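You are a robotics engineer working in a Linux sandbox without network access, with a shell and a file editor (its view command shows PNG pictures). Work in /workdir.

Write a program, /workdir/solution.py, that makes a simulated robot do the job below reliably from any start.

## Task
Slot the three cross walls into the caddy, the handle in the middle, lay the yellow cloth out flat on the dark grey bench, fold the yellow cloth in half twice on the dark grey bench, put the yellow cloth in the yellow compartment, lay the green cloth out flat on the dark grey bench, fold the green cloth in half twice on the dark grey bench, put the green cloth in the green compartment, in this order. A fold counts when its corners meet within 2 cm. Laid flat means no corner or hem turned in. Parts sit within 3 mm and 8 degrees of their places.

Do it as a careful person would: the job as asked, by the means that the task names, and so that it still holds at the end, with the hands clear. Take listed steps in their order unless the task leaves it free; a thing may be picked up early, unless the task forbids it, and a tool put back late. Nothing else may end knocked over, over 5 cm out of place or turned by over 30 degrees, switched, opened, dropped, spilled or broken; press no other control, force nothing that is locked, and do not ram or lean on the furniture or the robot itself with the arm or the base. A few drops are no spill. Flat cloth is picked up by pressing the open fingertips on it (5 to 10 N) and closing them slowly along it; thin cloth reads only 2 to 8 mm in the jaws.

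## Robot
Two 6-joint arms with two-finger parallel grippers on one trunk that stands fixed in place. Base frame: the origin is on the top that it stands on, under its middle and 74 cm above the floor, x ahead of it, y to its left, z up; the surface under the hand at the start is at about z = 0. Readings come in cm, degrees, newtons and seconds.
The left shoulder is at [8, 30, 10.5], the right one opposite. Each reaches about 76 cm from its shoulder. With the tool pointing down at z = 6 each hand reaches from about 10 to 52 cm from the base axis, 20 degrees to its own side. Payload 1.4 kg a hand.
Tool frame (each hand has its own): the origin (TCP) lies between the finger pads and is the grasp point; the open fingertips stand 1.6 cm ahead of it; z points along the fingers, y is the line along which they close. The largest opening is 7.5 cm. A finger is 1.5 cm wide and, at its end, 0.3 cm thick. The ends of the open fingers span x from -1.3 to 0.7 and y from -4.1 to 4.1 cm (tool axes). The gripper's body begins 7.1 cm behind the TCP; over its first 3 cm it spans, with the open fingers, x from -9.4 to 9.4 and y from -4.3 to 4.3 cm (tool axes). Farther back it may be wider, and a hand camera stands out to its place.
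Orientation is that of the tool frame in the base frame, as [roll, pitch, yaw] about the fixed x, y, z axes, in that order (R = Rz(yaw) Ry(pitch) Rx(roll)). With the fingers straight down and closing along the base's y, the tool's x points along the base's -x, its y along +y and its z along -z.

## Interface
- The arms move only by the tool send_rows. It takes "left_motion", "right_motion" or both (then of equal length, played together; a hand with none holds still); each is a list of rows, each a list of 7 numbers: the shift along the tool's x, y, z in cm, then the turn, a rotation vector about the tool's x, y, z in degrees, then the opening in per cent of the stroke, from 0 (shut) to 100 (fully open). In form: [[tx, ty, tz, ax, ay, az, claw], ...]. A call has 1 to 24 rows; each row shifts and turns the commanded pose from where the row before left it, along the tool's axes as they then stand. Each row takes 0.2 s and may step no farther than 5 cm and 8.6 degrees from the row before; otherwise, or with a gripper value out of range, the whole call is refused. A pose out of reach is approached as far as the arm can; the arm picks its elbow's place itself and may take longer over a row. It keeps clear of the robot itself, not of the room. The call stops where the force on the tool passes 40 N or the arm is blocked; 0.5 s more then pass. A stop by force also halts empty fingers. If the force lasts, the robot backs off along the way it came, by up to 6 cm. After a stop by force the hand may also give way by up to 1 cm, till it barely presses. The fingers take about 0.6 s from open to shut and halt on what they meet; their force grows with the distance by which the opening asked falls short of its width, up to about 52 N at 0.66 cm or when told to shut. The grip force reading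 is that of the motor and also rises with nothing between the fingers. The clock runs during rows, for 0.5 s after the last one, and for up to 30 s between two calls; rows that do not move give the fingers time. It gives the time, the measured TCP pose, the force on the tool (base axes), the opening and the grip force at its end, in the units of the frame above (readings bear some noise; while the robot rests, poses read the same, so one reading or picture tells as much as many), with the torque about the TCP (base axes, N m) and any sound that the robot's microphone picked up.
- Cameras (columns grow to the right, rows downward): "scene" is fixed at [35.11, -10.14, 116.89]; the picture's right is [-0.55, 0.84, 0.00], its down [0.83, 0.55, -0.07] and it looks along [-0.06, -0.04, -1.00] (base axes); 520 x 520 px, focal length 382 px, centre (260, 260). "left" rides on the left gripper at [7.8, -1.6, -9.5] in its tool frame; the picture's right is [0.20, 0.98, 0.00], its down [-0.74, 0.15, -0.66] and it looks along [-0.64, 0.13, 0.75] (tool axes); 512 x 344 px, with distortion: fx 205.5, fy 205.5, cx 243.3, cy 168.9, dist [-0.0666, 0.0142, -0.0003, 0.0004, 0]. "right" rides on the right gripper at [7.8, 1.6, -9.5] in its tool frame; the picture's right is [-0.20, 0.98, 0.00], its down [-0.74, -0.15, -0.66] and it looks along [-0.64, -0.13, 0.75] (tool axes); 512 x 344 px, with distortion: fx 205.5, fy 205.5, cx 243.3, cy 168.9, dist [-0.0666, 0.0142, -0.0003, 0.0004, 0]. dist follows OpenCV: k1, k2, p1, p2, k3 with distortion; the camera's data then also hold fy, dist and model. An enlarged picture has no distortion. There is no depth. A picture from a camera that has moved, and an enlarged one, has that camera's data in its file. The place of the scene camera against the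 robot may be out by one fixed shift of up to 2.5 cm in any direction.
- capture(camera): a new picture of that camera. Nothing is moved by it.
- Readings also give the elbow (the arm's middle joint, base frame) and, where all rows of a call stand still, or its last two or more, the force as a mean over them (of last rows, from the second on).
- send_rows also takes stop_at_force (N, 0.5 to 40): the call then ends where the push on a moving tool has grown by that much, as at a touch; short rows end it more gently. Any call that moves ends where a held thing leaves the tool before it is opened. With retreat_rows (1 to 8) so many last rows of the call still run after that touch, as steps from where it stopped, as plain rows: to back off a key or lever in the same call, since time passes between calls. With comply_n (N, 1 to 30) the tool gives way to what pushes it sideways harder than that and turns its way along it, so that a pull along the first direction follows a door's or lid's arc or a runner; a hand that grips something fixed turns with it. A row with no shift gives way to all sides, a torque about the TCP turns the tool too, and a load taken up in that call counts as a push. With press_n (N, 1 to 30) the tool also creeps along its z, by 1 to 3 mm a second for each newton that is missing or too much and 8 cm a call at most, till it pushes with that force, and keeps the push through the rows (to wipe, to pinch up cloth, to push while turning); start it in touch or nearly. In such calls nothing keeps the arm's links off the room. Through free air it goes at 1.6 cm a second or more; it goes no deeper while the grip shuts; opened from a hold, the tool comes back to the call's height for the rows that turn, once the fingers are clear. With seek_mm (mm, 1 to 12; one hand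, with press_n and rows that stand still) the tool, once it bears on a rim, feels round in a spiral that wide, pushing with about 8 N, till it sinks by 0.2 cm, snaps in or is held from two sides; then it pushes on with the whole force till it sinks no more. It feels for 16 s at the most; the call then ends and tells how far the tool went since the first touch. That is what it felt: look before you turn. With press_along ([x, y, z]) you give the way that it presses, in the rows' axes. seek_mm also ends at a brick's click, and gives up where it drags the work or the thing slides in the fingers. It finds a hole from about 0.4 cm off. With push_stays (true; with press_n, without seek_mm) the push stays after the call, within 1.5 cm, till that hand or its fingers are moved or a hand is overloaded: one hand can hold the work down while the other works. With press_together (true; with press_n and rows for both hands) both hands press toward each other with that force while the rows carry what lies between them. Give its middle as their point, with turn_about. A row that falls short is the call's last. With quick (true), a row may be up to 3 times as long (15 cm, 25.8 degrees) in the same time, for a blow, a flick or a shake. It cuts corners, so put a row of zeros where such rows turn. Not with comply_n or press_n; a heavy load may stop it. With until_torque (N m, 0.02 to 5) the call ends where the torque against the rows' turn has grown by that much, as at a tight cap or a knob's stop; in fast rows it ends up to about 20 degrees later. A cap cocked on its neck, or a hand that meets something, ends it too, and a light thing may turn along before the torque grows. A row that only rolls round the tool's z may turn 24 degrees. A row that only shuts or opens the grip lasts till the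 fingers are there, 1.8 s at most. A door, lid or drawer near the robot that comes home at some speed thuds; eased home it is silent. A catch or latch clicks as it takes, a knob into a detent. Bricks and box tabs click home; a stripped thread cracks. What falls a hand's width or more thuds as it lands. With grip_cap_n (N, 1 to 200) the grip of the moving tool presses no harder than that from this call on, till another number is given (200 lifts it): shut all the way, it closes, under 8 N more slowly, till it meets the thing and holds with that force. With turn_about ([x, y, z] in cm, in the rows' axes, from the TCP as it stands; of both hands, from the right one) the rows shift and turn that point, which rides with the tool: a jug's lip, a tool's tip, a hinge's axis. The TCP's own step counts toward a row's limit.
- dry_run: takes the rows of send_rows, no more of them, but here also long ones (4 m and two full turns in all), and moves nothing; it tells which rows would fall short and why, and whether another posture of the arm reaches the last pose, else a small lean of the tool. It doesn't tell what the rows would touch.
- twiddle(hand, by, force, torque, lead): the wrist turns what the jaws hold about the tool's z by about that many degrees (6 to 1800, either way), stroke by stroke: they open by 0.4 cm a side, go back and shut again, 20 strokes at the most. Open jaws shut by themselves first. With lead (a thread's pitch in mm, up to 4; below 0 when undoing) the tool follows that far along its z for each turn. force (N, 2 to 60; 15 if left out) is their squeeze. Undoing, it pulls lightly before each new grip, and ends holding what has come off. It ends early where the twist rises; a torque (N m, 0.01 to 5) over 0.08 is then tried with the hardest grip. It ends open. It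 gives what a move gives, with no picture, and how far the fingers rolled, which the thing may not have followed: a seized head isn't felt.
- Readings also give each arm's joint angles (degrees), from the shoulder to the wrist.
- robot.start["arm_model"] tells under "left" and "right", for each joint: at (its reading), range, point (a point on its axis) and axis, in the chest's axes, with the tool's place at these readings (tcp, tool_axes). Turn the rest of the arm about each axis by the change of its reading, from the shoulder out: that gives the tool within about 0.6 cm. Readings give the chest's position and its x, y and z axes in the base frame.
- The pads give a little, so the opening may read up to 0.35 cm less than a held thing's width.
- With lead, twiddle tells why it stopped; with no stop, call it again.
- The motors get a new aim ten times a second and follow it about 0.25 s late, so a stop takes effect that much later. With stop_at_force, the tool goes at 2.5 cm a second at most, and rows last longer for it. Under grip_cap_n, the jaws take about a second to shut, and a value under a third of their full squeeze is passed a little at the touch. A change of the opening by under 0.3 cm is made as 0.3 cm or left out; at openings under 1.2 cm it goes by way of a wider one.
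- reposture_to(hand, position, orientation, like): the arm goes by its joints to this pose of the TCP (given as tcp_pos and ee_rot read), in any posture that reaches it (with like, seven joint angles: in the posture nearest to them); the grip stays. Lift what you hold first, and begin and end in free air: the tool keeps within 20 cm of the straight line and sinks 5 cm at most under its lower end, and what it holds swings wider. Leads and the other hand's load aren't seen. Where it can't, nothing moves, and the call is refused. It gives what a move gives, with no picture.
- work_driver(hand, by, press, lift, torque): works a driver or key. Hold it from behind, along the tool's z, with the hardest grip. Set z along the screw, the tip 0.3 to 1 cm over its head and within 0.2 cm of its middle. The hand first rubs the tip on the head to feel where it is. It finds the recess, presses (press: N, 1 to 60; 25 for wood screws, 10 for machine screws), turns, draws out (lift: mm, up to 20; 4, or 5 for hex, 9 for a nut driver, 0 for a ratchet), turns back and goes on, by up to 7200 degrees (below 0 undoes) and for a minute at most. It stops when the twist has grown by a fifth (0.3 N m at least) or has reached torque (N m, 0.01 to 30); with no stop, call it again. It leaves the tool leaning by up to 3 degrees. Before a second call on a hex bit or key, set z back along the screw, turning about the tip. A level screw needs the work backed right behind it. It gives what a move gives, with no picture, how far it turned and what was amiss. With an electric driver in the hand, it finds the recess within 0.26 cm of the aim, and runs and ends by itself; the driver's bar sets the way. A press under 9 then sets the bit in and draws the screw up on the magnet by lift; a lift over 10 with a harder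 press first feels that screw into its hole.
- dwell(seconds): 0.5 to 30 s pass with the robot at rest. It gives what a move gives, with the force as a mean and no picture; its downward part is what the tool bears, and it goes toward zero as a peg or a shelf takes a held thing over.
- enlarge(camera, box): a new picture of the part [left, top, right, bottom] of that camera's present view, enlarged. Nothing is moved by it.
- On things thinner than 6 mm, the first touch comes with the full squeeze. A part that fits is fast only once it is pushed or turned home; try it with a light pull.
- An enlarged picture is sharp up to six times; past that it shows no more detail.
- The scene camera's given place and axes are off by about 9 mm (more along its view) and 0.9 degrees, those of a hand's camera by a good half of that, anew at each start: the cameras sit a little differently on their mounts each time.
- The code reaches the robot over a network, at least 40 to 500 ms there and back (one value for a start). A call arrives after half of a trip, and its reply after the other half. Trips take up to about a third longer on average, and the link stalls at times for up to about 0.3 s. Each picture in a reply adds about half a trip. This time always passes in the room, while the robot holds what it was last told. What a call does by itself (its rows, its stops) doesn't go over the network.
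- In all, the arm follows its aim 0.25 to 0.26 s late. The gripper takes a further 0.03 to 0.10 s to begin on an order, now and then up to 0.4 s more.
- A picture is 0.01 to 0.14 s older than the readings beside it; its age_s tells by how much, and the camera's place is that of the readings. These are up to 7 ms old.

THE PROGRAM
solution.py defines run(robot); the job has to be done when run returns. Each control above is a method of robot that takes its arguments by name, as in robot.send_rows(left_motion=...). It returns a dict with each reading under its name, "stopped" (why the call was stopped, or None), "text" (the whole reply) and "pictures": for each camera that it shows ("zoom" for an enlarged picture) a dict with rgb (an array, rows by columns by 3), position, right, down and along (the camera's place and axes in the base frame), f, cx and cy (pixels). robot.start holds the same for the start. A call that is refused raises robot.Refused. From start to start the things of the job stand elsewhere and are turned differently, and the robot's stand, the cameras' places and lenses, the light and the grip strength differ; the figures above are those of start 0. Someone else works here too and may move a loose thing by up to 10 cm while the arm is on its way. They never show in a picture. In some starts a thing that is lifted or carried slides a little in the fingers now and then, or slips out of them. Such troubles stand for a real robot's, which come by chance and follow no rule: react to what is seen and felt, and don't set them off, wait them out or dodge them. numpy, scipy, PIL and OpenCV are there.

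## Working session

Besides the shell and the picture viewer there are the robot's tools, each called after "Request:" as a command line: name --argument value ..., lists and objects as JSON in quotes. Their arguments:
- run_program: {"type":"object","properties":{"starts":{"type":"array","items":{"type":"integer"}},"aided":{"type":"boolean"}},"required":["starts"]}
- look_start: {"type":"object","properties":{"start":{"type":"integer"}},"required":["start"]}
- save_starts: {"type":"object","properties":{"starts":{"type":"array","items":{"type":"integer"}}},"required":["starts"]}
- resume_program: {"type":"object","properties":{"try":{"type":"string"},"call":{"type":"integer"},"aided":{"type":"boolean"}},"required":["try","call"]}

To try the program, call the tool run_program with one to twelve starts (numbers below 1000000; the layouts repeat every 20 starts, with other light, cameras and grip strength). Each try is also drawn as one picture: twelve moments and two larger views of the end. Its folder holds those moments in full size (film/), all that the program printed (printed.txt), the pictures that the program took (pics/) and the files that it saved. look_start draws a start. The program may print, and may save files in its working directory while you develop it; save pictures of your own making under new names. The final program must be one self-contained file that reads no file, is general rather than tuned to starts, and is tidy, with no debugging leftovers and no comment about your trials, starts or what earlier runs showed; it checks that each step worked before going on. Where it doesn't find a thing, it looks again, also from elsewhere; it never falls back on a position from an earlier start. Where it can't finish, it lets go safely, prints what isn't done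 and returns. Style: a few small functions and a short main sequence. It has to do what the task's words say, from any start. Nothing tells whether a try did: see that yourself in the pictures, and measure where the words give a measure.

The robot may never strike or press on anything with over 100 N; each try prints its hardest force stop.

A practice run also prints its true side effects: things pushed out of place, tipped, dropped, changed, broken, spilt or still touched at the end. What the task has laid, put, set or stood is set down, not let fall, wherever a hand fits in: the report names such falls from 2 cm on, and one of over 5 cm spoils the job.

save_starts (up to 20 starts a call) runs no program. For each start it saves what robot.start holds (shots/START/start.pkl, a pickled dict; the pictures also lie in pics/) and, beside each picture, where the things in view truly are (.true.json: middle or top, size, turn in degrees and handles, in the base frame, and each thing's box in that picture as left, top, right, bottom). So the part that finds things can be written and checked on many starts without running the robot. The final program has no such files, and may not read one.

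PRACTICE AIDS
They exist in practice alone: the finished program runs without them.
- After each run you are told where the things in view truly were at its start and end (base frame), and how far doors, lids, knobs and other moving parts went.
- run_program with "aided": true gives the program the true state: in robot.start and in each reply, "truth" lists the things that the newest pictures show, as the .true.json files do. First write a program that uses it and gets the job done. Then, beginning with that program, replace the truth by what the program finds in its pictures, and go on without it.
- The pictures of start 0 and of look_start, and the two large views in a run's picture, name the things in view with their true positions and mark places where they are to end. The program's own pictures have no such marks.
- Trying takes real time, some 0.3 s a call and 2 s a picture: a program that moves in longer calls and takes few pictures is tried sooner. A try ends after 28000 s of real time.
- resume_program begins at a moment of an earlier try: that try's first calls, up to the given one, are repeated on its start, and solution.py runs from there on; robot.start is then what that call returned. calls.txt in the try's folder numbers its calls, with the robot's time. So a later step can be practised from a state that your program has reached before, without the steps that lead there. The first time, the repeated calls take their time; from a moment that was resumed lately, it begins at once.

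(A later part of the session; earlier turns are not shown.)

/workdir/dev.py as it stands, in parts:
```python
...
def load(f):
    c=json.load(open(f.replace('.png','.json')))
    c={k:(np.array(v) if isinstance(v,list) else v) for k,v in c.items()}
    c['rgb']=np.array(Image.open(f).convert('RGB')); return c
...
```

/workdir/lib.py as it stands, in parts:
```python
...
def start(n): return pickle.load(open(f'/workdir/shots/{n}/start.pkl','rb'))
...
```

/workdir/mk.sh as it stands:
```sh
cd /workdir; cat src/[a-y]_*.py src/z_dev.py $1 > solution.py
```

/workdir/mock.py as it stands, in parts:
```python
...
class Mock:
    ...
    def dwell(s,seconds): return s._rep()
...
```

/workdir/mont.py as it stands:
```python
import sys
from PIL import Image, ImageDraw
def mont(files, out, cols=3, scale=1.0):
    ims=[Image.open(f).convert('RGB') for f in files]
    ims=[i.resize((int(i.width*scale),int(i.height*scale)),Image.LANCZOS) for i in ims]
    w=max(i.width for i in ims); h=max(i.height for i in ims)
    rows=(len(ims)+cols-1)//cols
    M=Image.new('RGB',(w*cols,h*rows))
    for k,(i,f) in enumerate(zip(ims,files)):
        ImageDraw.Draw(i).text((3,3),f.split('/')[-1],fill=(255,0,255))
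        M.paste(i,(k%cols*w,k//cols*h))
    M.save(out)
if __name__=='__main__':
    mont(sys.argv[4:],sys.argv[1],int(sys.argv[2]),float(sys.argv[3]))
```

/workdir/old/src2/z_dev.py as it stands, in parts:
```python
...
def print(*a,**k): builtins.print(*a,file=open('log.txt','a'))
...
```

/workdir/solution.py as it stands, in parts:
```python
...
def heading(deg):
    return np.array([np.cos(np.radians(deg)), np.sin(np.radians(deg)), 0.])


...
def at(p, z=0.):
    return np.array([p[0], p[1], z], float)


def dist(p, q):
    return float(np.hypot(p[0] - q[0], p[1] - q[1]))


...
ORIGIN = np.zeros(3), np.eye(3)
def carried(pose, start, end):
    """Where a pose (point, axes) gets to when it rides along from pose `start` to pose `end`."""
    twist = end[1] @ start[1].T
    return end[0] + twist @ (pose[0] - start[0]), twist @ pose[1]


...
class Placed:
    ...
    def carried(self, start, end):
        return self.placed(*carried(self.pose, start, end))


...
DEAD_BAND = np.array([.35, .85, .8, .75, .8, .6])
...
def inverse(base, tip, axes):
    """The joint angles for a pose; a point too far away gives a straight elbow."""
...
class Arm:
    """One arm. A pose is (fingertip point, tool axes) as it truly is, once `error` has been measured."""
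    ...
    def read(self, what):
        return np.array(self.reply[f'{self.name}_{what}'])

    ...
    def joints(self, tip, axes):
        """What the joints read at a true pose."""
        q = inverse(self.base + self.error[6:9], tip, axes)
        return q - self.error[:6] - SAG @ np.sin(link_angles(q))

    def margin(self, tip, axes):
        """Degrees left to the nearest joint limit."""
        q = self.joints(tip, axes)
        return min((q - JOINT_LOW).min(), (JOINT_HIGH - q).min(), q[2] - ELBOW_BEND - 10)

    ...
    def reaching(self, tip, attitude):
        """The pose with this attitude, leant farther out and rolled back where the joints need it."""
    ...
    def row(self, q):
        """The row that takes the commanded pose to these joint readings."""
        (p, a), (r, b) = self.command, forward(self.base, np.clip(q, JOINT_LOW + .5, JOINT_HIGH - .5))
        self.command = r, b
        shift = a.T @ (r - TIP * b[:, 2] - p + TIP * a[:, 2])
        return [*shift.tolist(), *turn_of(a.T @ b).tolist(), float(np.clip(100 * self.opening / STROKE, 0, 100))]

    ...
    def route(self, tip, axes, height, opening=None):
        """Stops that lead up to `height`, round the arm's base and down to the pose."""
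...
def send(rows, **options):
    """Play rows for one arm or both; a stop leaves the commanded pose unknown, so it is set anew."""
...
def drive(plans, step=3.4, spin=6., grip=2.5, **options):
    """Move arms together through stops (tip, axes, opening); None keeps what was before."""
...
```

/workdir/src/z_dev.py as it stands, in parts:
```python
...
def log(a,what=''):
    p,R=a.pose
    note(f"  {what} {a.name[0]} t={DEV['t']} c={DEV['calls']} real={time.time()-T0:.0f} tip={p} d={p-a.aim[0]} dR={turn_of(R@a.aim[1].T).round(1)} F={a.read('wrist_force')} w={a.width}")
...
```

Request:
run_program --starts '[0,1,2,4,8,13]' --aided true

```text
start 0: the program ran to its end; ended at 236 s after 190 calls; force stops 0; side effects: caddy end0 is still touched; picture: runs/015_start0/film.png
truly, at the start (base frame, cm): end wall middle [27.3, -18.4, 2.3], turned 165.0 degrees; handle wall middle [28.1, -15.3, 3.6], turned 165.0 degrees; end wall middle [28.9, -12.2, 2.3], turned 165.0 degrees; yellow cloth middle [43.2, -65.6, 0.0], its own corners [[59.5, -76.8, -2.7], [54.6, -49.3, 0.1], [26.7, -54.8, 0.1], [32.8, -82.3, 0.3]], 100% lying open; dark grey bench top [18.5, -29.0, 0.0], turned 90.0 degrees; yellow compartment top [40.4, 5.5, 0.5], turned 90.0 degrees; green cloth middle [15.8, -65.2, 0.1], its own corners [[25.3, -83.5, 0.1], [33.9, -56.8, 0.1], [7.1, -47.6, 0.1], [-1.6, -74.4, 0.1]], 100% lying open; green compartment top [21.6, 5.5, 0.5], turned 90.0 degrees; wall rest middle [28.1, -15.3, 0.8], turned 75.0 degrees; cloth caddy middle [31.0, 5.5, 2.0], turned 90.0 degrees
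truly, at the end (base frame, cm): end wall middle [49.8, 5.6, 7.7], turned -90.0 degrees; handle wall middle [30.9, 5.5, 3.6], turned -90.0 degrees; end wall middle [29.0, -11.9, 2.3], turned 165.0 degrees; yellow cloth middle [43.2, -65.6, 0.0], its own corners [[59.5, -76.8, -2.7], [54.6, -49.3, 0.1], [26.7, -54.8, 0.1], [32.8, -82.3, 0.3]], 100% lying open; dark grey bench top [18.5, -29.0, 0.0], turned 90.0 degrees; yellow compartment top [40.3, 5.5, 0.5], turned 90.0 degrees; green cloth middle [15.8, -65.2, 0.1], its own corners [[25.3, -83.5, 0.1], [33.9, -56.8, 0.1], [7.1, -47.6, 0.1], [-1.6, -74.4, 0.1]], 100% lying open; green compartment top [21.5, 5.6, 0.5], turned 90.0 degrees; cloth caddy middle [30.9, 5.6, 2.0], turned 90.0 degrees; wall rest middle [28.1, -14.9, 0.8], turned 75.0 degrees

start 1: the program ran to its end; ended at 118 s after 91 calls; force stops 0; side effects: caddy divider is still touched; picture: runs/015_start1/film.png
truly, at the start (base frame, cm): end wall middle [19.2, -18.5, 2.3], turned 155.0 degrees; handle wall middle [20.5, -15.6, 3.6], turned 155.0 degrees; end wall middle [21.9, -12.7, 2.3], turned 155.0 degrees; yellow cloth middle [38.9, -61.6, 0.0], its own corners [[54.2, -75.4, 0.1], [52.8, -47.3, 0.1], [24.5, -48.3, 0.1], [25.8, -76.4, 0.1]], 100% lying open; dark grey bench top [18.5, -29.0, 0.0], turned 90.0 degrees; yellow compartment top [40.4, 5.5, 0.5], turned 90.0 degrees; green cloth middle [13.1, -65.6, 0.1], its own corners [[29.8, -77.7, 0.1], [25.4, -49.9, 0.2], [-2.7, -53.9, 0.1], [1.7, -81.7, 0.1]], 100% lying open; green compartment top [21.6, 5.5, 0.5], turned 90.0 degrees; wall rest middle [20.5, -15.6, 0.8], turned 65.0 degrees; cloth caddy middle [31.0, 5.5, 2.0], turned 90.0 degrees
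truly, at the end (base frame, cm): end wall middle [19.2, -18.4, 2.3], turned 155.0 degrees; handle wall middle [30.6, 5.6, 8.0], turned -90.0 degrees; end wall middle [21.9, -12.6, 2.3], turned 155.0 degrees; yellow cloth middle [38.9, -61.6, 0.0], its own corners [[54.2, -75.4, 0.1], [52.8, -47.3, 0.1], [24.5, -48.3, 0.1], [25.8, -76.4, 0.1]], 100% lying open; yellow compartment top [40.3, 5.4, 0.5], turned 90.0 degrees; green cloth middle [13.1, -65.6, 0.1], its own corners [[29.8, -77.7, 0.1], [25.4, -49.9, 0.2], [-2.7, -53.9, 0.1], [1.7, -81.7, 0.1]], 100% lying open; green compartment top [21.5, 5.4, 0.5], turned 90.0 degrees; cloth caddy middle [30.9, 5.4, 2.0], turned 90.0 degrees; wall rest middle [20.5, -15.5, 0.8], turned 65.0 degrees; wipes carton middle [-8.0, 24.0, 5.5], turned 86.0 degrees

start 2: the program ran to its end; ended at 108 s after 84 calls; force stops 0; side effects: caddy divider is still touched; picture: runs/015_start2/film.png
truly, at the start (base frame, cm): end wall middle [29.9, -26.4, 2.3], turned 157.0 degrees; handle wall middle [31.1, -23.4, 3.6], turned 157.0 degrees; end wall middle [32.3, -20.5, 2.3], turned 157.0 degrees; yellow cloth middle [36.7, -59.3, 0.1], its own corners [[49.9, -75.1, 0.1], [52.5, -47.1, 0.1], [24.3, -44.0, 0.1], [21.7, -72.0, 0.3]], 100% lying open; dark grey bench top [13.5, -29.0, 0.0], turned 90.0 degrees; yellow compartment top [35.4, 5.5, 0.5], turned 90.0 degrees; green cloth middle [6.9, -61.0, 0.0], its own corners [[19.7, -77.2, 0.1], [23.0, -49.2, 0.1], [-5.1, -45.4, 0.1], [-8.4, -73.4, 0.1]], 100% lying open; green compartment top [16.6, 5.5, 0.5], turned 90.0 degrees; wall rest middle [31.1, -23.4, 0.8], turned 67.0 degrees; cloth caddy middle [26.0, 5.5, 2.0], turned 90.0 degrees
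truly, at the end (base frame, cm): end wall middle [29.9, -26.3, 2.3], turned 157.0 degrees; handle wall middle [25.8, 5.0, 8.5], turned -90.0 degrees; end wall middle [32.3, -20.4, 2.3], turned 157.0 degrees; yellow cloth middle [36.7, -59.3, 0.1], its own corners [[49.9, -75.1, 0.1], [52.5, -47.1, 0.1], [24.3, -44.0, 0.1], [21.7, -72.0, 0.3]], 100% lying open; dark grey bench top [13.5, -29.0, 0.0], turned 90.0 degrees; yellow compartment top [35.4, 5.5, 0.5], turned 90.0 degrees; green cloth middle [6.9, -61.0, 0.0], its own corners [[19.7, -77.2, 0.1], [23.0, -49.2, 0.1], [-5.1, -45.4, 0.1], [-8.4, -73.4, 0.1]], 100% lying open; green compartment top [16.6, 5.5, 0.5], turned 90.0 degrees; cloth caddy middle [26.0, 5.5, 2.0], turned 90.0 degrees; wall rest middle [31.1, -23.3, 0.8], turned 67.0 degrees; wipes carton middle [-13.0, 24.0, 5.5], turned 86.0 degrees

start 4: the program ran to its end; ended at 175 s after 137 calls; force stops 0; side effects: caddy end0 is still touched; picture: runs/015_start4/film.png
truly, at the start (base frame, cm): end wall middle [25.0, -26.5, 2.3], turned -143.0 degrees; handle wall middle [23.1, -24.0, 3.6], turned -143.0 degrees; end wall middle [21.2, -21.4, 2.3], turned -143.0 degrees; yellow cloth middle [36.0, -59.9, 0.1], its own corners [[51.4, -73.6, 0.1], [49.8, -45.5, 0.1], [21.4, -46.7, 0.1], [23.1, -74.8, 0.3]], 100% lying open; yellow compartment top [35.4, 5.5, 0.5], turned 90.0 degrees; green cloth middle [8.8, -65.7, 0.1], its own corners [[23.9, -79.7, 0.1], [22.9, -51.7, 0.2], [-5.5, -52.2, 0.1], [-4.4, -80.3, 0.1]], 100% lying open; green compartment top [16.6, 5.5, 0.5], turned 90.0 degrees; wall rest middle [23.1, -24.0, 0.8], turned 127.0 degrees; cloth caddy middle [26.0, 5.5, 2.0], turned 90.0 degrees
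truly, at the end (base frame, cm): end wall middle [44.7, 5.7, 6.6], turned -90.0 degrees; handle wall middle [26.1, 5.8, 3.6], turned -90.0 degrees; end wall middle [21.2, -21.6, 2.3], turned -143.0 degrees; yellow cloth middle [36.0, -59.9, 0.1], its own corners [[51.4, -73.6, 0.1], [49.8, -45.5, 0.1], [21.4, -46.7, 0.1], [23.1, -74.8, 0.3]], 100% lying open; yellow compartment top [35.5, 5.8, 0.5], turned 90.0 degrees; green cloth middle [8.8, -65.7, 0.1], its own corners [[23.9, -79.7, 0.1], [22.9, -51.7, 0.2], [-5.5, -52.2, 0.1], [-4.4, -80.3, 0.1]], 100% lying open; green compartment top [16.7, 5.6, 0.5], turned 90.0 degrees; cloth caddy middle [26.1, 5.7, 2.0], turned 90.0 degrees; wall rest middle [23.2, -24.2, 0.8], turned 127.0 degrees

start 8: the program ran to its end; ended at 119 s after 86 calls; force stops 0; side effects: caddy divider is still touched; picture: runs/015_start8/film.png
truly, at the start (base frame, cm): end wall middle [22.8, -17.9, 2.3], turned -157.0 degrees; handle wall middle [21.5, -15.0, 3.6], turned -157.0 degrees; end wall middle [20.3, -12.0, 2.3], turned -157.0 degrees; yellow cloth middle [38.1, -58.9, 0.0], its own corners [[50.6, -75.3, 0.1], [53.5, -47.5, -2.2], [26.4, -43.1, 0.1], [22.6, -71.0, 0.1]], 100% lying open; dark grey bench top [13.5, -29.0, 0.0], turned 90.0 degrees; yellow compartment top [35.4, 5.5, 0.5], turned 90.0 degrees; green cloth middle [11.3, -68.4, 0.1], its own corners [[24.4, -84.3, 0.1], [27.2, -56.3, 0.1], [-1.0, -53.1, 0.1], [-3.7, -81.1, 0.1]], 100% lying open; green compartment top [16.6, 5.5, 0.5], turned 90.0 degrees; wall rest middle [21.5, -15.0, 0.8], turned 113.0 degrees; cloth caddy middle [26.0, 5.5, 2.0], turned 90.0 degrees
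truly, at the end (base frame, cm): end wall middle [22.8, -17.9, 2.3], turned -157.0 degrees; handle wall middle [25.6, 5.3, 8.3], turned -90.0 degrees; end wall middle [20.3, -12.0, 2.3], turned -157.0 degrees; yellow cloth middle [38.1, -58.9, 0.0], its own corners [[50.6, -75.3, 0.1], [53.5, -47.5, -2.2], [26.4, -43.1, 0.1], [22.6, -71.0, 0.1]], 100% lying open; dark grey bench top [13.5, -29.0, 0.0], turned 90.0 degrees; yellow compartment top [35.2, 5.5, 0.5], turned 90.0 degrees; green cloth middle [11.3, -68.4, 0.1], its own corners [[24.4, -84.3, 0.1], [27.2, -56.3, 0.1], [-1.0, -53.1, 0.1], [-3.7, -81.1, 0.1]], 100% lying open; green compartment top [16.4, 5.4, 0.5], turned 90.0 degrees; cloth caddy middle [25.8, 5.4, 2.0], turned 90.0 degrees; wall rest middle [21.5, -15.0, 0.8], turned 113.0 degrees; wipes carton middle [-13.0, 24.0, 5.5], turned 86.0 degrees

start 13: the program ran to its end; ended at 202 s after 121 calls; force stops 0; side effects: caddy divider is still touched; picture: runs/015_start13/film.png
truly, at the start (base frame, cm): end wall middle [30.5, -18.9, 2.3], turned -151.0 degrees; handle wall middle [29.0, -16.1, 3.6], turned -151.0 degrees; end wall middle [27.4, -13.2, 2.3], turned -151.0 degrees; yellow cloth middle [39.6, -58.9, 0.1], its own corners [[54.4, -73.1, 0.1], [53.8, -45.0, 0.1], [25.4, -45.5, 0.1], [26.1, -72.8, 0.3]], 100% lying open; dark grey bench top [18.5, -29.0, 0.0], turned 90.0 degrees; yellow compartment top [40.4, 5.5, 0.5], turned 90.0 degrees; green cloth middle [17.9, -63.9, 1.2], its own corners [[12.0, -74.7, 0.2], [26.0, -71.8, 0.1], [26.5, -55.1, 0.1], [7.6, -53.2, 0.1]], 43% lying open; green compartment top [21.6, 5.5, 0.5], turned 90.0 degrees; wall rest middle [29.0, -16.1, 0.8], turned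 119.0 degrees; cloth caddy middle [31.0, 5.5, 2.0], turned 90.0 degrees
truly, at the end (base frame, cm): end wall middle [30.6, -19.0, 2.3], turned -151.0 degrees; handle wall middle [30.6, 3.9, 7.0], turned -90.0 degrees; end wall middle [27.5, -13.4, 2.3], turned -151.0 degrees; yellow cloth middle [39.6, -58.9, 0.1], its own corners [[54.4, -73.1, 0.1], [53.8, -45.0, 0.1], [25.4, -45.5, 0.1], [26.1, -72.8, 0.3]], 100% lying open; dark grey bench top [18.5, -29.0, 0.0], turned 90.0 degrees; yellow compartment top [40.2, 4.2, 0.5], turned 90.0 degrees; green cloth middle [17.9, -63.9, 1.2], its own corners [[12.0, -74.7, 0.2], [26.0, -71.8, 0.1], [26.5, -55.1, 0.1], [7.6, -53.2, 0.1]], 43% lying open; green compartment top [21.4, 4.3, 0.5], turned 90.0 degrees; cloth caddy middle [30.8, 4.3, 2.0], turned 90.0 degrees; wall rest middle [29.0, -16.2, 0.8], turned 119.0 degrees; wipes carton middle [-8.0, 24.0, 5.5], turned 86.0 degrees
```

```bash
cd /workdir; cat > lg.sh <<'E'
# lg.sh RUN STARTS PATTERN [WIDTH]
for s in $2; do echo "--- $s"; grep -v "^  File\|^    [a-z~^]\|^      *[~^]\|Traceback" runs/$1_start$s/log.txt | grep -- "$3" | sed 's/ real=[0-9]*//; s/  */ /g; s/\[ /[/g; s/ \]/]/g' | cut -c1-${4:-200}; done
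E
sh lg.sh 015 "1" "." 170 | head -64
```

```text
--- 1
survey share 0.61 [0.67 0.55 0.57 0.6 0.62 0.59] misfits [0.85 0.98 0.98 1.05 0.61 0.77] caddy [31.11 5.97 0.] 0.80
 left [0.04 -0.05 -0.01 0.9 1.65 3.17 0.08 0.02 0. 0.54 -0.11 -0.24 -0.13 -0.06 0.19]
 right [-0.03 -0.01 0.03 -0.85 0.36 3.4 -0.11 -0.03 -0.06 -0.29 -0.62 0.56 0.01 -0.02 -0.07]
rest [20.92 -15.25 -0.] [20.5, -15.6, 0.8] [31.0, 5.5, 2.0]
== slot 0 place 0 grasp [0. 0. 3.7] lean 10
 locate share 0.48 moved [0.11 -0.12 0.04] [0.28 -0.02 -0.18]
 before grip r t=41.9 c=21 tip=[21.24 -15.23 4.25] d=[0.22 0.16 0.01] dR=[0.6 -0.8 0.] F=[1.7 2.1 1.9] w=2.62
 gripped r t=43.4 c=22 tip=[21.25 -15.27 4.25] d=[0.23 0.12 0.01] dR=[0.5 -0.7 0.1] F=[0.7 2.9 1.2] w=0.41
 locate share 0.64 moved [-0.13 0.29 0.17] [0.56 0.11 0.03]
 locate share 0.31 moved [0.04 0.03 -0.45] [0.02 0.24 0.07]
 wall share 0.35 moved [-0.12 -0. 0.12] [0. 0.64 -0.01]
 align off [0.43 0.13 0.33] true [0. -0.5 4.4] yaw 0 tilt 1 z [4.7, 11.2] caddy [31.0, 5.5] 90.0
 locate share 0.65 moved [-0.05 0.2 0.28] [0.52 -0.16 -0.24]
 locate share 0.31 moved [-0.05 0.12 -0.55] [0.06 0.46 0.36]
 wall share 0.36 moved [-0.17 -0. 0.05] [-0. 0.27 -0.]
 align off [0.23 0.14 0.36] true [-0.2 -0.2 4.3] yaw 0 tilt 1 z [4.7, 11.0] caddy [31.0, 5.5] 90.0
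 locate share 0.64 moved [-0.04 0.19 0.26] [0.51 -0.1 -0.19]
 locate share 0.30 moved [-0.04 0.14 -0.54] [0.04 0.4 0.33]
 wall share 0.35 moved [0.09 -0.01 -0.01] [-0. 0.43 -0.02]
 align off [0.11 0.02 0.22] true [0. 0. 4.7] yaw 0 tilt 1 z [5.0, 11.5] caddy [31.0, 5.5] 90.0
 half down r t=67.4 c=41 tip=[30.84 6.03 7.29] d=[-0.21 -0.21 0.99] dR=[0.1 0.2 -0.1] F=[1.8 5.9 8.4] w=0.42
 locate share 0.65 moved [0.05 0.11 0.16] [0.42 0.13 -0.34]
 locate share 0.30 moved [-0.13 0.21 -0.46] [0.09 0.21 0.47]
 wall share 0.34 moved [-1.12 0.03 -0.26] [-0. 4.69 0.07]
 align off [0.64 0.17 0.81] true [-0.2 -0.2 4.9] yaw 0 tilt 3 z [4.8, 12.1] caddy [31.0, 5.5] 90.0
 locate share 0.64 moved [0.09 0.19 0.25] [0.54 -0.02 -0.44]
 locate share 0.31 moved [-0.18 0.15 -0.54] [0.03 0.33 0.56]
 wall share 0.37 moved [0.68 -0.03 0.43] [-0. -0.07 -0.05]
 align off [0.49 0.13 0.28] true [-0.2 0.5 4.7] yaw 0 tilt 1 z [5.0, 11.6] caddy [31.0, 5.5] 90.0
 locate share 0.64 moved [0.06 0.16 0.24] [0.53 -0.01 -0.35]
 locate share 0.31 moved [-0.15 0.18 -0.52] [0.05 0.33 0.44]
 wall share 0.36 moved [0.02 -0.01 -0.01] [0. -0.02 -0.01]
 align off [0.03 0.06 0.04] true [0. 0. 4.4] yaw 0 tilt 1 z [4.7, 11.3] caddy [31.0, 5.5] 90.0
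 half down r t=81.8 c=56 tip=[30.85 6.04 7.66] d=[-0.29 -0.28 1.45] dR=[0.3 -0.2 -0.1] F=[2.2 4.4 7.9] w=0.42
 locate share 0.60 moved [-0.03 0.1 0.16] [0.32 0.13 -0.28]
 locate share 0.30 moved [-0.04 0.21 -0.44] [0.2 0.2 0.39]
 wall share 0.34 moved [-1.09 0.03 -0.33] [-0. 2.88 0.05]
 align off [0.69 0.25 0.65] true [-0.2 -0.2 5.] yaw -1 tilt 1 z [5.4, 11.8] caddy [31.0, 5.5] 90.0
 locate share 0.63 moved [-0.05 0.17 0.18] [0.37 -0.02 -0.46]
 locate share 0.30 moved [-0.02 0.12 -0.45] [0.14 0.33 0.56]
 wall share 0.35 moved [0.75 -0.02 0.34] [-0. -0.6 -0.05]
 align off [0.53 0.23 0.44] true [-0.3 0.5 4.9] yaw 0 tilt 1 z [5.2, 11.8] caddy [31.0, 5.5] 90.0
 locate share 0.63 moved [0.08 0.14 0.27] [0.53 -0.08 -0.49]
 locate share 0.30 moved [-0.16 0.13 -0.54] [-0.03 0.38 0.59]
 wall share 0.36 moved [0.06 -0.01 0.03] [-0. -0.1 -0.01]
 align off [0.11 0.19 0.13] true [-0.3 0.1 4.4] yaw 0 tilt 1 z [4.7, 11.2] caddy [31.0, 5.5] 90.0
 locate share 0.63 moved [0.12 0.16 0.26] [0.5 -0.02 -0.51]
 locate share 0.30 moved [-0.2 0.13 -0.53] [0.04 0.32 0.6]
 wall share 0.36 moved [0.07 -0.01 0.03] [-0. -0.01 -0.01]
 align off [0.03 0.09 0.08] true [0. -0.1 4.4] yaw 0 tilt 1 z [4.7, 11.3] caddy [31.0, 5.5] 90.0
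 half down r t=103.6 c=78 tip=[31.18 6.26 6.14] d=[-0.01 -0.11 -0.08] dR=[-0.3 0.1 -0.] F=[0.6 2.9 1.1] w=0.41
 down r t=106.3 c=79 tip=[30.93 6.45 4.36] d=[-0.26 0.08 0.44] dR=[-0.3 0.2 0.3] F=[0.8 1.6 6.4] w=0.42
 locate share 0.26 moved [-0.24 0.17 -0.44] [-0.17 0.32 0.45]
 wall share 0.30 moved [0.25 -0. 0.02] [-0. -1.58 -0.02]
 seated off [0.32 0.31 0.39] true [0. -0.1 0.1] yaw 0 tilt 1 z [0.5, 6.9] caddy [30.9, 5.4] 90.0
 locate share 0.63 moved [-0.15 0.25 0.24] [0.54 0.03 -0.33]
 locate share 0.30 moved [0.01 0.07 -0.5] [0.11 0.35 0.19]
 wall share 0.37 moved [-0.32 0. 0.03] [0. 0.48 0.01]
 align off [0.17 0.04 0.58] true [0. -0.1 4.1] yaw 0 tilt 1 z [4.6, 10.9] caddy [30.9, 5.4] 90.0
 locate share 0.63 moved [-0.06 0.19 0.23] [0.49 0.05 -0.35]
 locate share 0.30 moved [-0.1 0.15 -0.53] [0.18 0.34 0.18]
 wall share 0.38 moved [-0.11 -0. -0.07] [0. 1.46 0.]
 align off [0.05 0.09 0.28] true [-0.1 0.2 4.4] yaw -1 tilt 0 z [4.9, 11.2] caddy [30.9, 5.4] 90.0
```

```bash
cd /workdir; for s in 0 2 4 8 13; do echo "-- $s"; grep -B1 "half down\|seated off\|==\|STOP\|Troub" runs/015_start$s/log.txt | grep -v "share\|^--" | sed 's/ real=[0-9]*//; s/  */ /g; s/\[ /[/g; s/ \]/]/g; s/ z \[.*caddy/ cad/; s/tip=[^]]*\]//; s/ w=.*//' | cut -c1-120; done; ls runs/015_start1/k0[01]*; python3 mont.py v/m.png 3 1 runs/015_start1/k00[2-4]*.jpg runs/015_start0/k05[0-2]*.jpg
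```

```text
-- 0
rest [28.19 -15.18 0.] [28.1, -15.3, 0.8] [31.0, 5.5, 2.0]
== slot 0 place 0 grasp [0. 0. 3.7] lean 10
 align off [0.19 0.07 0.25] true [0. -0.4 4.4] yaw 0 tilt 1 cad [31.0, 5.5] 90.0
 half down r t=59.5 c=35  d=[-0.12 -0.14 -0.93] dR=[-1.2 0.8 0.] F=[3. 5.2 0.2]
 seated off [0.15 0.15 1.2] true [0. -0.3 0.5] yaw 0 tilt 3 cad [30.9, 5.5] 90.0
 align off [0.02 0.14 0.05] true [0.1 -0.1 4.5] yaw -1 tilt 0 cad [30.9, 5.5] 90.0
 half down r t=78.0 c=52  d=[-0.11 -0.1 -0.23] dR=[-0.6 0.2 0.2] F=[2.6 3.6 0.8]
 seated off [0.07 0.18 1.3] true [0. -0.3 0.7] yaw 0 tilt 2 cad [30.9, 5.5] 90.0
 align off [0.02 0.04 0.04] true [0. -0.2 4.6] yaw -1 tilt 0 cad [30.9, 5.5] 90.0
 half down r t=96.9 c=70  d=[0.07 -0.19 0.01] dR=[-0.7 -0.2 0.1] F=[1.4 3.1 1.8]
 seated off [0.01 0.17 1.22] true [0. -0.3 0.6] yaw 0 tilt 2 cad [30.9, 5.5] 90.0
 align off [0. 0.14 0.08] true [0.1 -0.1 4.6] yaw -1 tilt 0 cad [30.9, 5.5] 90.0
 half down r t=115.9 c=88  d=[-0.13 0.04 0.02] dR=[-0.1 -0.1 0.3] F=[0.3 0.4 1.9]
 seated off [0.14 0.18 0.12] true [0. -0.1 0.] yaw 0 tilt 0 cad [30.9, 5.5] 90.0
 released [0. -0.1 0.] yaw 0 tilt 0 cad [30.9, 5.5] 90.0
== slot 1 place -3.2 grasp [-4. 0. 1.8] lean 35
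 align off [0.06 0.04 0.29] true [0.1 0. 4.35] yaw 0 tilt 1 cad [30.9, 5.5] 90.0
 half down r t=150.8 c=107  d=[-0.11 -0.1 -1.25] dR=[-1.1 1.4 -0.1] F=[7.3 4.1 0.4]
 seated off [0.3 0.33 0.27] true [0. 0.1 -0.05] yaw 0 tilt 1 cad [30.9, 5.5] 90.0
 align off [0.04 0.06 0.67] true [0. 0.1 3.95] yaw 0 tilt 1 cad [30.9, 5.5] 90.0
 half down r t=179.4 c=135  d=[-0.05 -0.04 -1.23] dR=[-0.6 1. 0.1] F=[7.5 3.7 0.7]
 seated off [0.16 0.25 0.39] true [0. 0.1 0.05] yaw 0 tilt 1 cad [30.9, 5.5] 90.0
 align off [0.06 0.07 0.65] true [-0.1 0.1 3.95] yaw 0 tilt 1 cad [30.9, 5.5] 90.0
 half down r t=207.7 c=163  d=[-0.32 -0.1 0.42] dR=[-0.3 0.7 -0.] F=[5.1 3.3 5.]
 seated off [0.29 0.21 0.57] true [0. -0.1 0.35] yaw 0 tilt 1 cad [30.9, 5.5] 90.0
 align off [0.13 0.11 0.08] true [-0.1 -0.1 4.65] yaw 0 tilt 1 cad [30.9, 5.5] 90.0
 half down r t=231.3 c=187  d=[-0.29 -0.24 0.44] dR=[-0.2 0.6 -0.1] F=[6.1 3.7 4.8]
 seated off [0.16 0.08 0.91] true [0. -0.1 0.45] yaw 0 tilt 0 cad [30.9, 5.6] 90.0
 File "solution.py", line 860, in seat_wall
 raise Trouble('a wall does not go down in its slot')
<run_path>.Trouble: a wall does not go down in its slot
-- 2
rest [31.07 -23.4 0.] [31.1, -23.4, 0.8] [26.0, 5.5, 2.0]
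== slot 0 place 0 grasp [0. 0. 3.7] lean 5
 align off [0.17 0.11 0.27] true [0. -0.2 4.7] yaw -1 tilt 1 cad [26.0, 5.5] 90.0
 half down r t=61.5 c=37  d=[0.05 -0.15 0.43] dR=[0.1 -0.4 0.] F=[0.8 -0.1 0.9]
 seated off [0.17 0.04 1.27] true [0. -0.4 0.5] yaw 0 tilt 3 cad [26.0, 5.5] 90.0
 align off [0.12 0.07 0.2] true [-0.2 -0.5 4.3] yaw -1 tilt 0 cad [26.0, 5.5] 90.0
 half down r t=79.8 c=55  d=[-0.29 -0.1 0.73] dR=[0.2 0.1 0.] F=[2.5 5.7 6.6]
 align off [0.18 0.11 0.24] true [-0.3 -0.6 4.3] yaw 0 tilt 0 cad [26.0, 5.5] 90.0
 half down r t=88.8 c=65  d=[0.02 -0.28 0.19] dR=[-0.2 -0.3 -0.1] F=[0.3 0.2 1.7]
 seated off [0.07 0.02 1.2] true [0. -0.6 0.6] yaw 0 tilt 3 cad [26.0, 5.5] 90.0
 align off [0.12 0.11 0.38] true [-0.1 -0.6 4.2] yaw 0 tilt 1 cad [26.0, 5.5] 90.0
 half down r t=106.6 c=83  d=[-0.12 -0.28 1.25] dR=[0.2 -0.2 -0.1] F=[1.6 4.5 6.3]
 File "solution.py", line 860, in seat_wall
 raise Trouble('a wall does not go down in its slot')
<run_path>.Trouble: a wall does not go down in its slot
-- 4
rest [23.58 -24.09 0.] [23.1, -24.0, 0.8] [26.0, 5.5, 2.0]
== slot 0 place 0 grasp [2. 0. 3.7] lean 10
 align off [0.08 0.06 0.08] true [-0.1 -0.2 4.6] yaw 0 tilt 2 cad [26.0, 5.5] 90.0
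 half down r t=55.7 c=32  d=[-0. 0.05 -0.1] dR=[-0.3 0.1 0.] F=[2.1 5. 1.]
 seated off [0.15 0.15 0.09] true [0. 0. 0.1] yaw 0 tilt 1 cad [26.0, 5.5] 90.0
 released [0. 0. 0.1] yaw 0 tilt 1 cad [26.0, 5.5] 90.0
== slot 1 place -3.2 grasp [0. 0. 1.8] lean 30
 align off [0.03 0.1 0.2] true [-0.1 0. 4.45] yaw 0 tilt 1 cad [26.0, 5.5] 90.0
 half down r t=92.6 c=56  d=[-0.05 -0.14 -0.37] dR=[-0.6 0.6 0.1] F=[5.3 4.4 0.9]
 seated off [0.11 0.1 0.48] true [-0. 0.1 -0.05] yaw 0 tilt 0 cad [26.0, 5.5] 90.0
 align off [0.09 0.17 0.14] true [-0.2 0.2 4.75] yaw 0 tilt 0 cad [26.0, 5.5] 90.0
 half down r t=121.1 c=84  d=[0.01 0.01 -0.93] dR=[-0.4 0.2 0.3] F=[6. 2.9 1.5]
 seated off [0.35 0.2 0.51] true [-0. 0.1 0.05] yaw 0 tilt 0 cad [26.0, 5.5] 90.0
 align off [0.39 0.06 0.4] true [-0.1 -0.3 4.35] yaw -1 tilt 1 cad [26.0, 5.5] 90.0
 half down r t=149.7 c=112  d=[-0.1 -0.05 0.32] dR=[0.1 0.4 0.] F=[5.8 4.3 5.4]
 seated off [0.26 0.05 2.36] true [-0.1 0.2 1.25] yaw -1 tilt 8 cad [26.0, 5.6] 90.0
 align off [0. 0.03 0.04] true [-0.1 0.1 4.65] yaw 0 tilt 0 cad [26.0, 5.5] 90.0
 half down r t=170.7 c=134  d=[-0.01 -0.06 0.32] dR=[-0.3 -0. 0.1] F=[4.1 2.3 0.7]
 seated off [0.45 0.23 0.9] true [-0. 0.3 0.65] yaw 0 tilt 1 cad [26.1, 5.7] 90.0
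 File "solution.py", line 860, in seat_wall
 raise Trouble('a wall does not go down in its slot')
<run_path>.Trouble: a wall does not go down in its slot
-- 8
rest [20.51 -14.73 -0.] [21.5, -15.0, 0.8] [26.0, 5.5, 2.0]
== slot 0 place 0 grasp [0. 0. 3.7] lean 5
 align off [0.06 0.05 0.19] true [-0.2 -0.1 4.4] yaw 0 tilt 1 cad [26.0, 5.5] 90.0
 half down r t=61.8 c=34  d=[0.02 -0.25 -0.47] dR=[-1.1 -0.1 0.] F=[2. 4.7 1.5]
 seated off [0.34 0.08 1.08] true [0. -0.4 0.9] yaw 0 tilt 1 cad [25.9, 5.5] 90.0
 align off [0. 0.04 0.22] true [-0.2 -0.1 4.6] yaw 0 tilt 0 cad [26.0, 5.5] 90.0
 half down r t=81.9 c=52  d=[-0.07 -0.08 0.6] dR=[-0. -0.1 -0.3] F=[0.1 5.3 7.]
 align off [0.07 0.03 0.24] true [-0.1 -0.1 4.3] yaw 0 tilt 1 cad [25.8, 5.4] 90.0
 half down r t=92.6 c=62  d=[-0.03 -0.31 -0.18] dR=[-1.1 -0.2 0.1] F=[2.3 3.9 0.7]
 seated off [0.36 0.03 0.89] true [0. -0.5 0.6] yaw 0 tilt 3 cad [25.8, 5.4] 90.0
 align off [0.18 0.15 0.28] true [-0.3 -0.3 4.2] yaw 0 tilt 1 cad [25.8, 5.4] 90.0
 half down r t=117.6 c=85  d=[-0.12 -0.19 1.04] dR=[0.2 0.1 -0.1] F=[0.2 4.6 10.2]
 File "solution.py", line 860, in seat_wall
 raise Trouble('a wall does not go down in its slot')
<run_path>.Trouble: a wall does not go down in its slot
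-- 13
rest [29.85 -15.98 0.] [29.0, -16.1, 0.8] [31.0, 5.5, 2.0]
== slot 0 place 0 grasp [0. 0. 3.7] lean 10
 align off [0.11 0.36 0.9] true [0.2 0. 4.3] yaw 0 tilt 1 cad [31.0, 5.1] 90.0
 half down r t=94.2 c=49  d=[-0. 0.01 0.89] dR=[0.1 -0.3 0.] F=[1.9 4. 7.2]
 align off [0.26 0.05 0.92] true [-0.1 0. 4.4] yaw 0 tilt 6 cad [31.0, 4.5] 90.0
 half down r t=132.4 c=75  d=[-0.12 -0.08 0.26] dR=[0.1 -0.3 0.1] F=[-0.2 1.3 1.2]
 seated off [0.31 0.15 0.62] true [0. -0.1 0.2] yaw 0 tilt 2 cad [30.8, 4.5] 90.0
 align off [0.21 0.2 0.96] true [0.1 -0.3 3.7] yaw -1 tilt 1 cad [30.8, 4.3] 90.0
 half down r t=174.0 c=103  d=[-0.14 -0.21 0.87] dR=[-0.1 0.2 -0.3] F=[0.1 0.7 7.3]
 align off [0.17 0.08 0.21] true [-0.1 -0.3 4.2] yaw 0 tilt 2 cad [30.8, 4.3] 90.0
 half down r t=195.0 c=118  d=[0.02 -0.09 0.] dR=[-0.4 0. 0.1] F=[-0.5 1.1 2.2]
 seated off [0.22 0.11 0.62] true [0. -0.2 0.2] yaw 0 tilt 2 cad [30.8, 4.3] 90.0
 File "solution.py", line 860, in seat_wall
 raise Trouble('a wall does not go down in its slot')
<run_path>.Trouble: a wall does not go down in its slot
runs/015_start1/k001_18.jpg
runs/015_start1/k002_27.jpg
runs/015_start1/k003_28.jpg
runs/015_start1/k004_28.jpg
runs/015_start1/k005_33.jpg
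runs/015_start1/k006_34.jpg
runs/015_start1/k007_34.jpg
runs/015_start1/k008_39.jpg
runs/015_start1/k009_40.jpg
runs/015_start1/k010_40.jpg
runs/015_start1/k011_43.jpg
runs/015_start1/k012_44.jpg
runs/015_start1/k013_44.jpg
runs/015_start1/k014_49.jpg
runs/015_start1/k015_50.jpg
runs/015_start1/k016_50.jpg
runs/015_start1/k017_54.jpg
runs/015_start1/k018_55.jpg
runs/015_start1/k019_55.jpg
```

View /workdir/v/m.png

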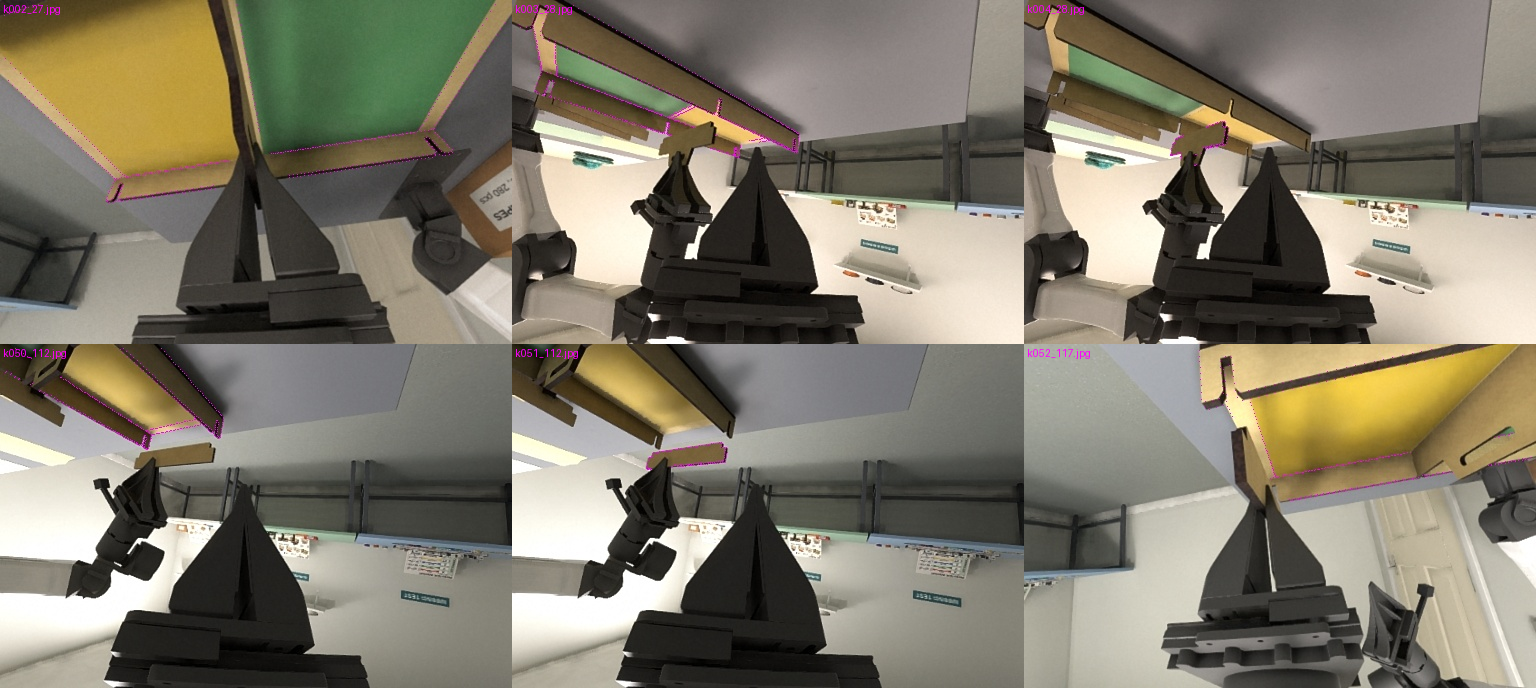

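```bash
cd /workdir; sed -n '20,26p' runs/015_start0/calls.txt | cut -c1-400; python3 - <<'E'
import pickle
s=pickle.load(open('shots/0/start.pkl','rb')); print(s.keys()); print(s['arm_model']['right'])
E
```

```text
20 39.2 s send_rows
21 40.7 s send_rows
22 42.1 s send_rows
23 47.6 s send_rows
24 48.6 s send_rows
25 49.9 s send_rows
26 51.1 s send_rows
dict_keys(['stopped', 'text', 't', 'left_tcp_pos', 'left_ee_rot', 'left_wrist_force', 'left_moment', 'left_gripper_width', 'left_grasp_force', 'left_joint angles', 'left_elbow', 'right_tcp_pos', 'right_ee_rot', 'right_wrist_force', 'right_moment', 'right_gripper_width', 'right_grasp_force', 'right_joint angles', 'right_elbow', 'chest position', 'chest axes', 'pictures', 'arm_model'])
{'at': [0.6, 25.34, 0.0, 73.75, 81.39, 89.22, 0.98], 'range': [[-148.0, 173.0], [-88.0, 118.0], [0.0, 0.0], [2.0, 175.0], [-88.0, 88.0], [2.0, 178.0], [-118.0, 118.0]], 'point': [[6.0, -30.0, -4.09], [8.0, -29.98, 0.0], [8.0, -29.98, 0.0], [19.3, -29.86, 23.86], [44.44, -29.6, 25.92], [48.32, -29.56, 18.49], [44.34, -29.55, 14.99]], 'axis': [[0.0, 0.0, 1.0], [-0.0104, 0.9999, 0.0], [0.0, 0.0, 0.0], [-0.0104, 0.9999, 0.0], [-0.0104, 0.9999, 0.0], [-0.9999, -0.0104, 0.0083], [-0.0084, 0.0136, -0.9999]], 'slides': [False, False, False, False, False, False, False], 'tcp': [39.83, -29.35, 1.93], 'tool_axes': [[-0.9999, 0.0066, 0.0085], [0.0068, 0.9999, 0.0135], [-0.0084, 0.0136, -0.9999]]}
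```

```bash
cd /workdir; cat > e10.py <<'E'
def run(robot):
    arms=[Arm(robot,'left'),Arm(robot,'right')]; rng=np.random.default_rng(3); data=[]
    DEAD_BAND[:]=0
    for i in range(16):
        base={}
        for a in arms:
            while True:
                tip=at(a.base+rng.uniform(18,56)*heading(a.side*rng.uniform(-10,25)),rng.uniform(9,14))
                try: pose=a.reaching(tip,(rng.uniform(0,30),rng.uniform(-20,20),rng.uniform(-100,100)))
                except Trouble: continue
                if a.margin(*pose)>9 and dist(a.eye.carried(ORIGIN,pose).origin,a.base)>13: base[a]=pose; break
        drive({a:a.route(*base[a],10) for a in arms})
        for k in range(4):
            s=rng.choice([-1,1],6) if k%2==0 else -s
            rows={}
            for a in arms:
                q=a.joints(*base[a]); q0=inverse(a.base,*a.command)
                mid=q-s*1.5; end=q+s*1.5
                rows[a]=[a.row(q0+t*(mid-q0)) for t in (.5,1,1,1)]+[a.row(mid+t*(end-mid)) for t in ((.5,1) if i%2 else np.linspace(0,1,7)[1:])]
            send(rows)
            for a in arms: data.append((a.name,i%2,s,inverse(a.base,*a.command),inverse(a.base,*a.reading),a.read('wrist_force'),a.read('moment')))
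        r=robot.dwell(seconds=1.5)
        for a in arms:
            a.reply=r; data.append((a.name,2,s,inverse(a.base,*a.command),inverse(a.base,*a.reading),a.read('wrist_force'),a.read('moment')))
    pickle.dump(data,open('lag.pkl','wb'))
E
sh mk.sh e10.py; python3 - <<'E'
import mock,os
g={}; exec(open('solution.py').read(),g); m=mock.Mock(1); os.chdir('/tmp/mock'); g['run'](m); print(m.r['t'])
E
```

```text
229.2
```

Request:
run_program --starts '[0,2,8]'

```text
start 0: the program ran to its end; ended at 255 s after 103 calls; force stops 0; side effects: none; picture: runs/016_start0/film.png
truly, at the start (base frame, cm): end wall middle [27.3, -18.4, 2.3], turned 165.0 degrees; handle wall middle [28.1, -15.3, 3.6], turned 165.0 degrees; end wall middle [28.9, -12.2, 2.3], turned 165.0 degrees; yellow cloth middle [43.2, -65.6, 0.0], its own corners [[59.5, -76.8, -2.7], [54.6, -49.3, 0.1], [26.7, -54.8, 0.1], [32.8, -82.3, 0.3]], 100% lying open; dark grey bench top [18.5, -29.0, 0.0], turned 90.0 degrees; yellow compartment top [40.4, 5.5, 0.5], turned 90.0 degrees; green cloth middle [15.8, -65.2, 0.1], its own corners [[25.3, -83.5, 0.1], [33.9, -56.8, 0.1], [7.1, -47.6, 0.1], [-1.6, -74.4, 0.1]], 100% lying open; green compartment top [21.6, 5.5, 0.5], turned 90.0 degrees; wall rest middle [28.1, -15.3, 0.8], turned 75.0 degrees; cloth caddy middle [31.0, 5.5, 2.0], turned 90.0 degrees
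truly, at the end (base frame, cm): end wall middle [27.3, -18.4, 2.3], turned 165.0 degrees; handle wall middle [28.1, -15.3, 3.6], turned 165.0 degrees; end wall middle [28.9, -12.2, 2.3], turned 165.0 degrees; yellow cloth middle [43.2, -65.6, 0.0], its own corners [[59.5, -76.8, -2.7], [54.6, -49.3, 0.1], [26.7, -54.8, 0.1], [32.8, -82.3, 0.3]], 100% lying open; yellow compartment top [40.4, 5.5, 0.5], turned 90.0 degrees; green cloth middle [15.8, -65.2, 0.1], its own corners [[25.3, -83.5, 0.1], [33.9, -56.8, 0.1], [7.1, -47.6, 0.1], [-1.6, -74.4, 0.1]], 100% lying open; green compartment top [21.6, 5.5, 0.5], turned 90.0 degrees; cloth caddy middle [31.0, 5.5, 2.0], turned 90.0 degrees; wall rest middle [28.1, -15.3, 0.8], turned 75.0 degrees; wipes carton middle [-8.0, 24.0, 5.5], turned 86.0 degrees

start 2: the program ran to its end; ended at 250 s after 103 calls; force stops 0; side effects: none; picture: runs/016_start2/film.png
truly, at the start (base frame, cm): end wall middle [29.9, -26.4, 2.3], turned 157.0 degrees; handle wall middle [31.1, -23.4, 3.6], turned 157.0 degrees; end wall middle [32.3, -20.5, 2.3], turned 157.0 degrees; yellow cloth middle [36.7, -59.3, 0.1], its own corners [[49.9, -75.1, 0.1], [52.5, -47.1, 0.1], [24.3, -44.0, 0.1], [21.7, -72.0, 0.3]], 100% lying open; dark grey bench top [13.5, -29.0, 0.0], turned 90.0 degrees; yellow compartment top [35.4, 5.5, 0.5], turned 90.0 degrees; green cloth middle [6.9, -61.0, 0.0], its own corners [[19.7, -77.2, 0.1], [23.0, -49.2, 0.1], [-5.1, -45.4, 0.1], [-8.4, -73.4, 0.1]], 100% lying open; green compartment top [16.6, 5.5, 0.5], turned 90.0 degrees; wall rest middle [31.1, -23.4, 0.8], turned 67.0 degrees; cloth caddy middle [26.0, 5.5, 2.0], turned 90.0 degrees
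truly, at the end (base frame, cm): end wall middle [29.9, -26.4, 2.3], turned 157.0 degrees; handle wall middle [31.1, -23.4, 3.6], turned 157.0 degrees; end wall middle [32.3, -20.5, 2.3], turned 157.0 degrees; yellow cloth middle [36.7, -59.3, 0.1], its own corners [[49.9, -75.1, 0.1], [52.5, -47.1, 0.1], [24.3, -44.0, 0.1], [21.7, -72.0, 0.3]], 100% lying open; yellow compartment top [35.4, 5.5, 0.5], turned 90.0 degrees; green cloth middle [6.9, -61.0, 0.0], its own corners [[19.7, -77.2, 0.1], [23.0, -49.2, 0.1], [-5.1, -45.4, 0.1], [-8.4, -73.4, 0.1]], 100% lying open; green compartment top [16.6, 5.5, 0.5], turned 90.0 degrees; wall rest middle [31.1, -23.4, 0.8], turned 67.0 degrees; cloth caddy middle [26.0, 5.5, 2.0], turned 90.0 degrees

start 8: the program ran to its end; ended at 262 s after 103 calls; force stops 0; side effects: none; picture: runs/016_start8/film.png
truly, at the start (base frame, cm): end wall middle [22.8, -17.9, 2.3], turned -157.0 degrees; handle wall middle [21.5, -15.0, 3.6], turned -157.0 degrees; end wall middle [20.3, -12.0, 2.3], turned -157.0 degrees; yellow cloth middle [38.1, -58.9, 0.0], its own corners [[50.6, -75.3, 0.1], [53.5, -47.5, -2.2], [26.4, -43.1, 0.1], [22.6, -71.0, 0.1]], 100% lying open; dark grey bench top [13.5, -29.0, 0.0], turned 90.0 degrees; yellow compartment top [35.4, 5.5, 0.5], turned 90.0 degrees; green cloth middle [11.3, -68.4, 0.1], its own corners [[24.4, -84.3, 0.1], [27.2, -56.3, 0.1], [-1.0, -53.1, 0.1], [-3.7, -81.1, 0.1]], 100% lying open; green compartment top [16.6, 5.5, 0.5], turned 90.0 degrees; wall rest middle [21.5, -15.0, 0.8], turned 113.0 degrees; cloth caddy middle [26.0, 5.5, 2.0], turned 90.0 degrees
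truly, at the end (base frame, cm): end wall middle [22.8, -17.9, 2.3], turned -157.0 degrees; handle wall middle [21.5, -15.0, 3.6], turned -157.0 degrees; end wall middle [20.3, -12.0, 2.3], turned -157.0 degrees; yellow cloth middle [38.1, -58.9, 0.0], its own corners [[50.6, -75.3, 0.1], [53.5, -47.5, -2.2], [26.4, -43.1, 0.1], [22.6, -71.0, 0.1]], 100% lying open; yellow compartment top [35.4, 5.5, 0.5], turned 90.0 degrees; green cloth middle [11.3, -68.4, 0.1], its own corners [[24.4, -84.3, 0.1], [27.2, -56.3, 0.1], [-1.0, -53.1, 0.1], [-3.7, -81.1, 0.1]], 100% lying open; green compartment top [16.6, 5.5, 0.5], turned 90.0 degrees; cloth caddy middle [26.0, 5.5, 2.0], turned 90.0 degrees; wall rest middle [21.5, -15.0, 0.8], turned 113.0 degrees
```

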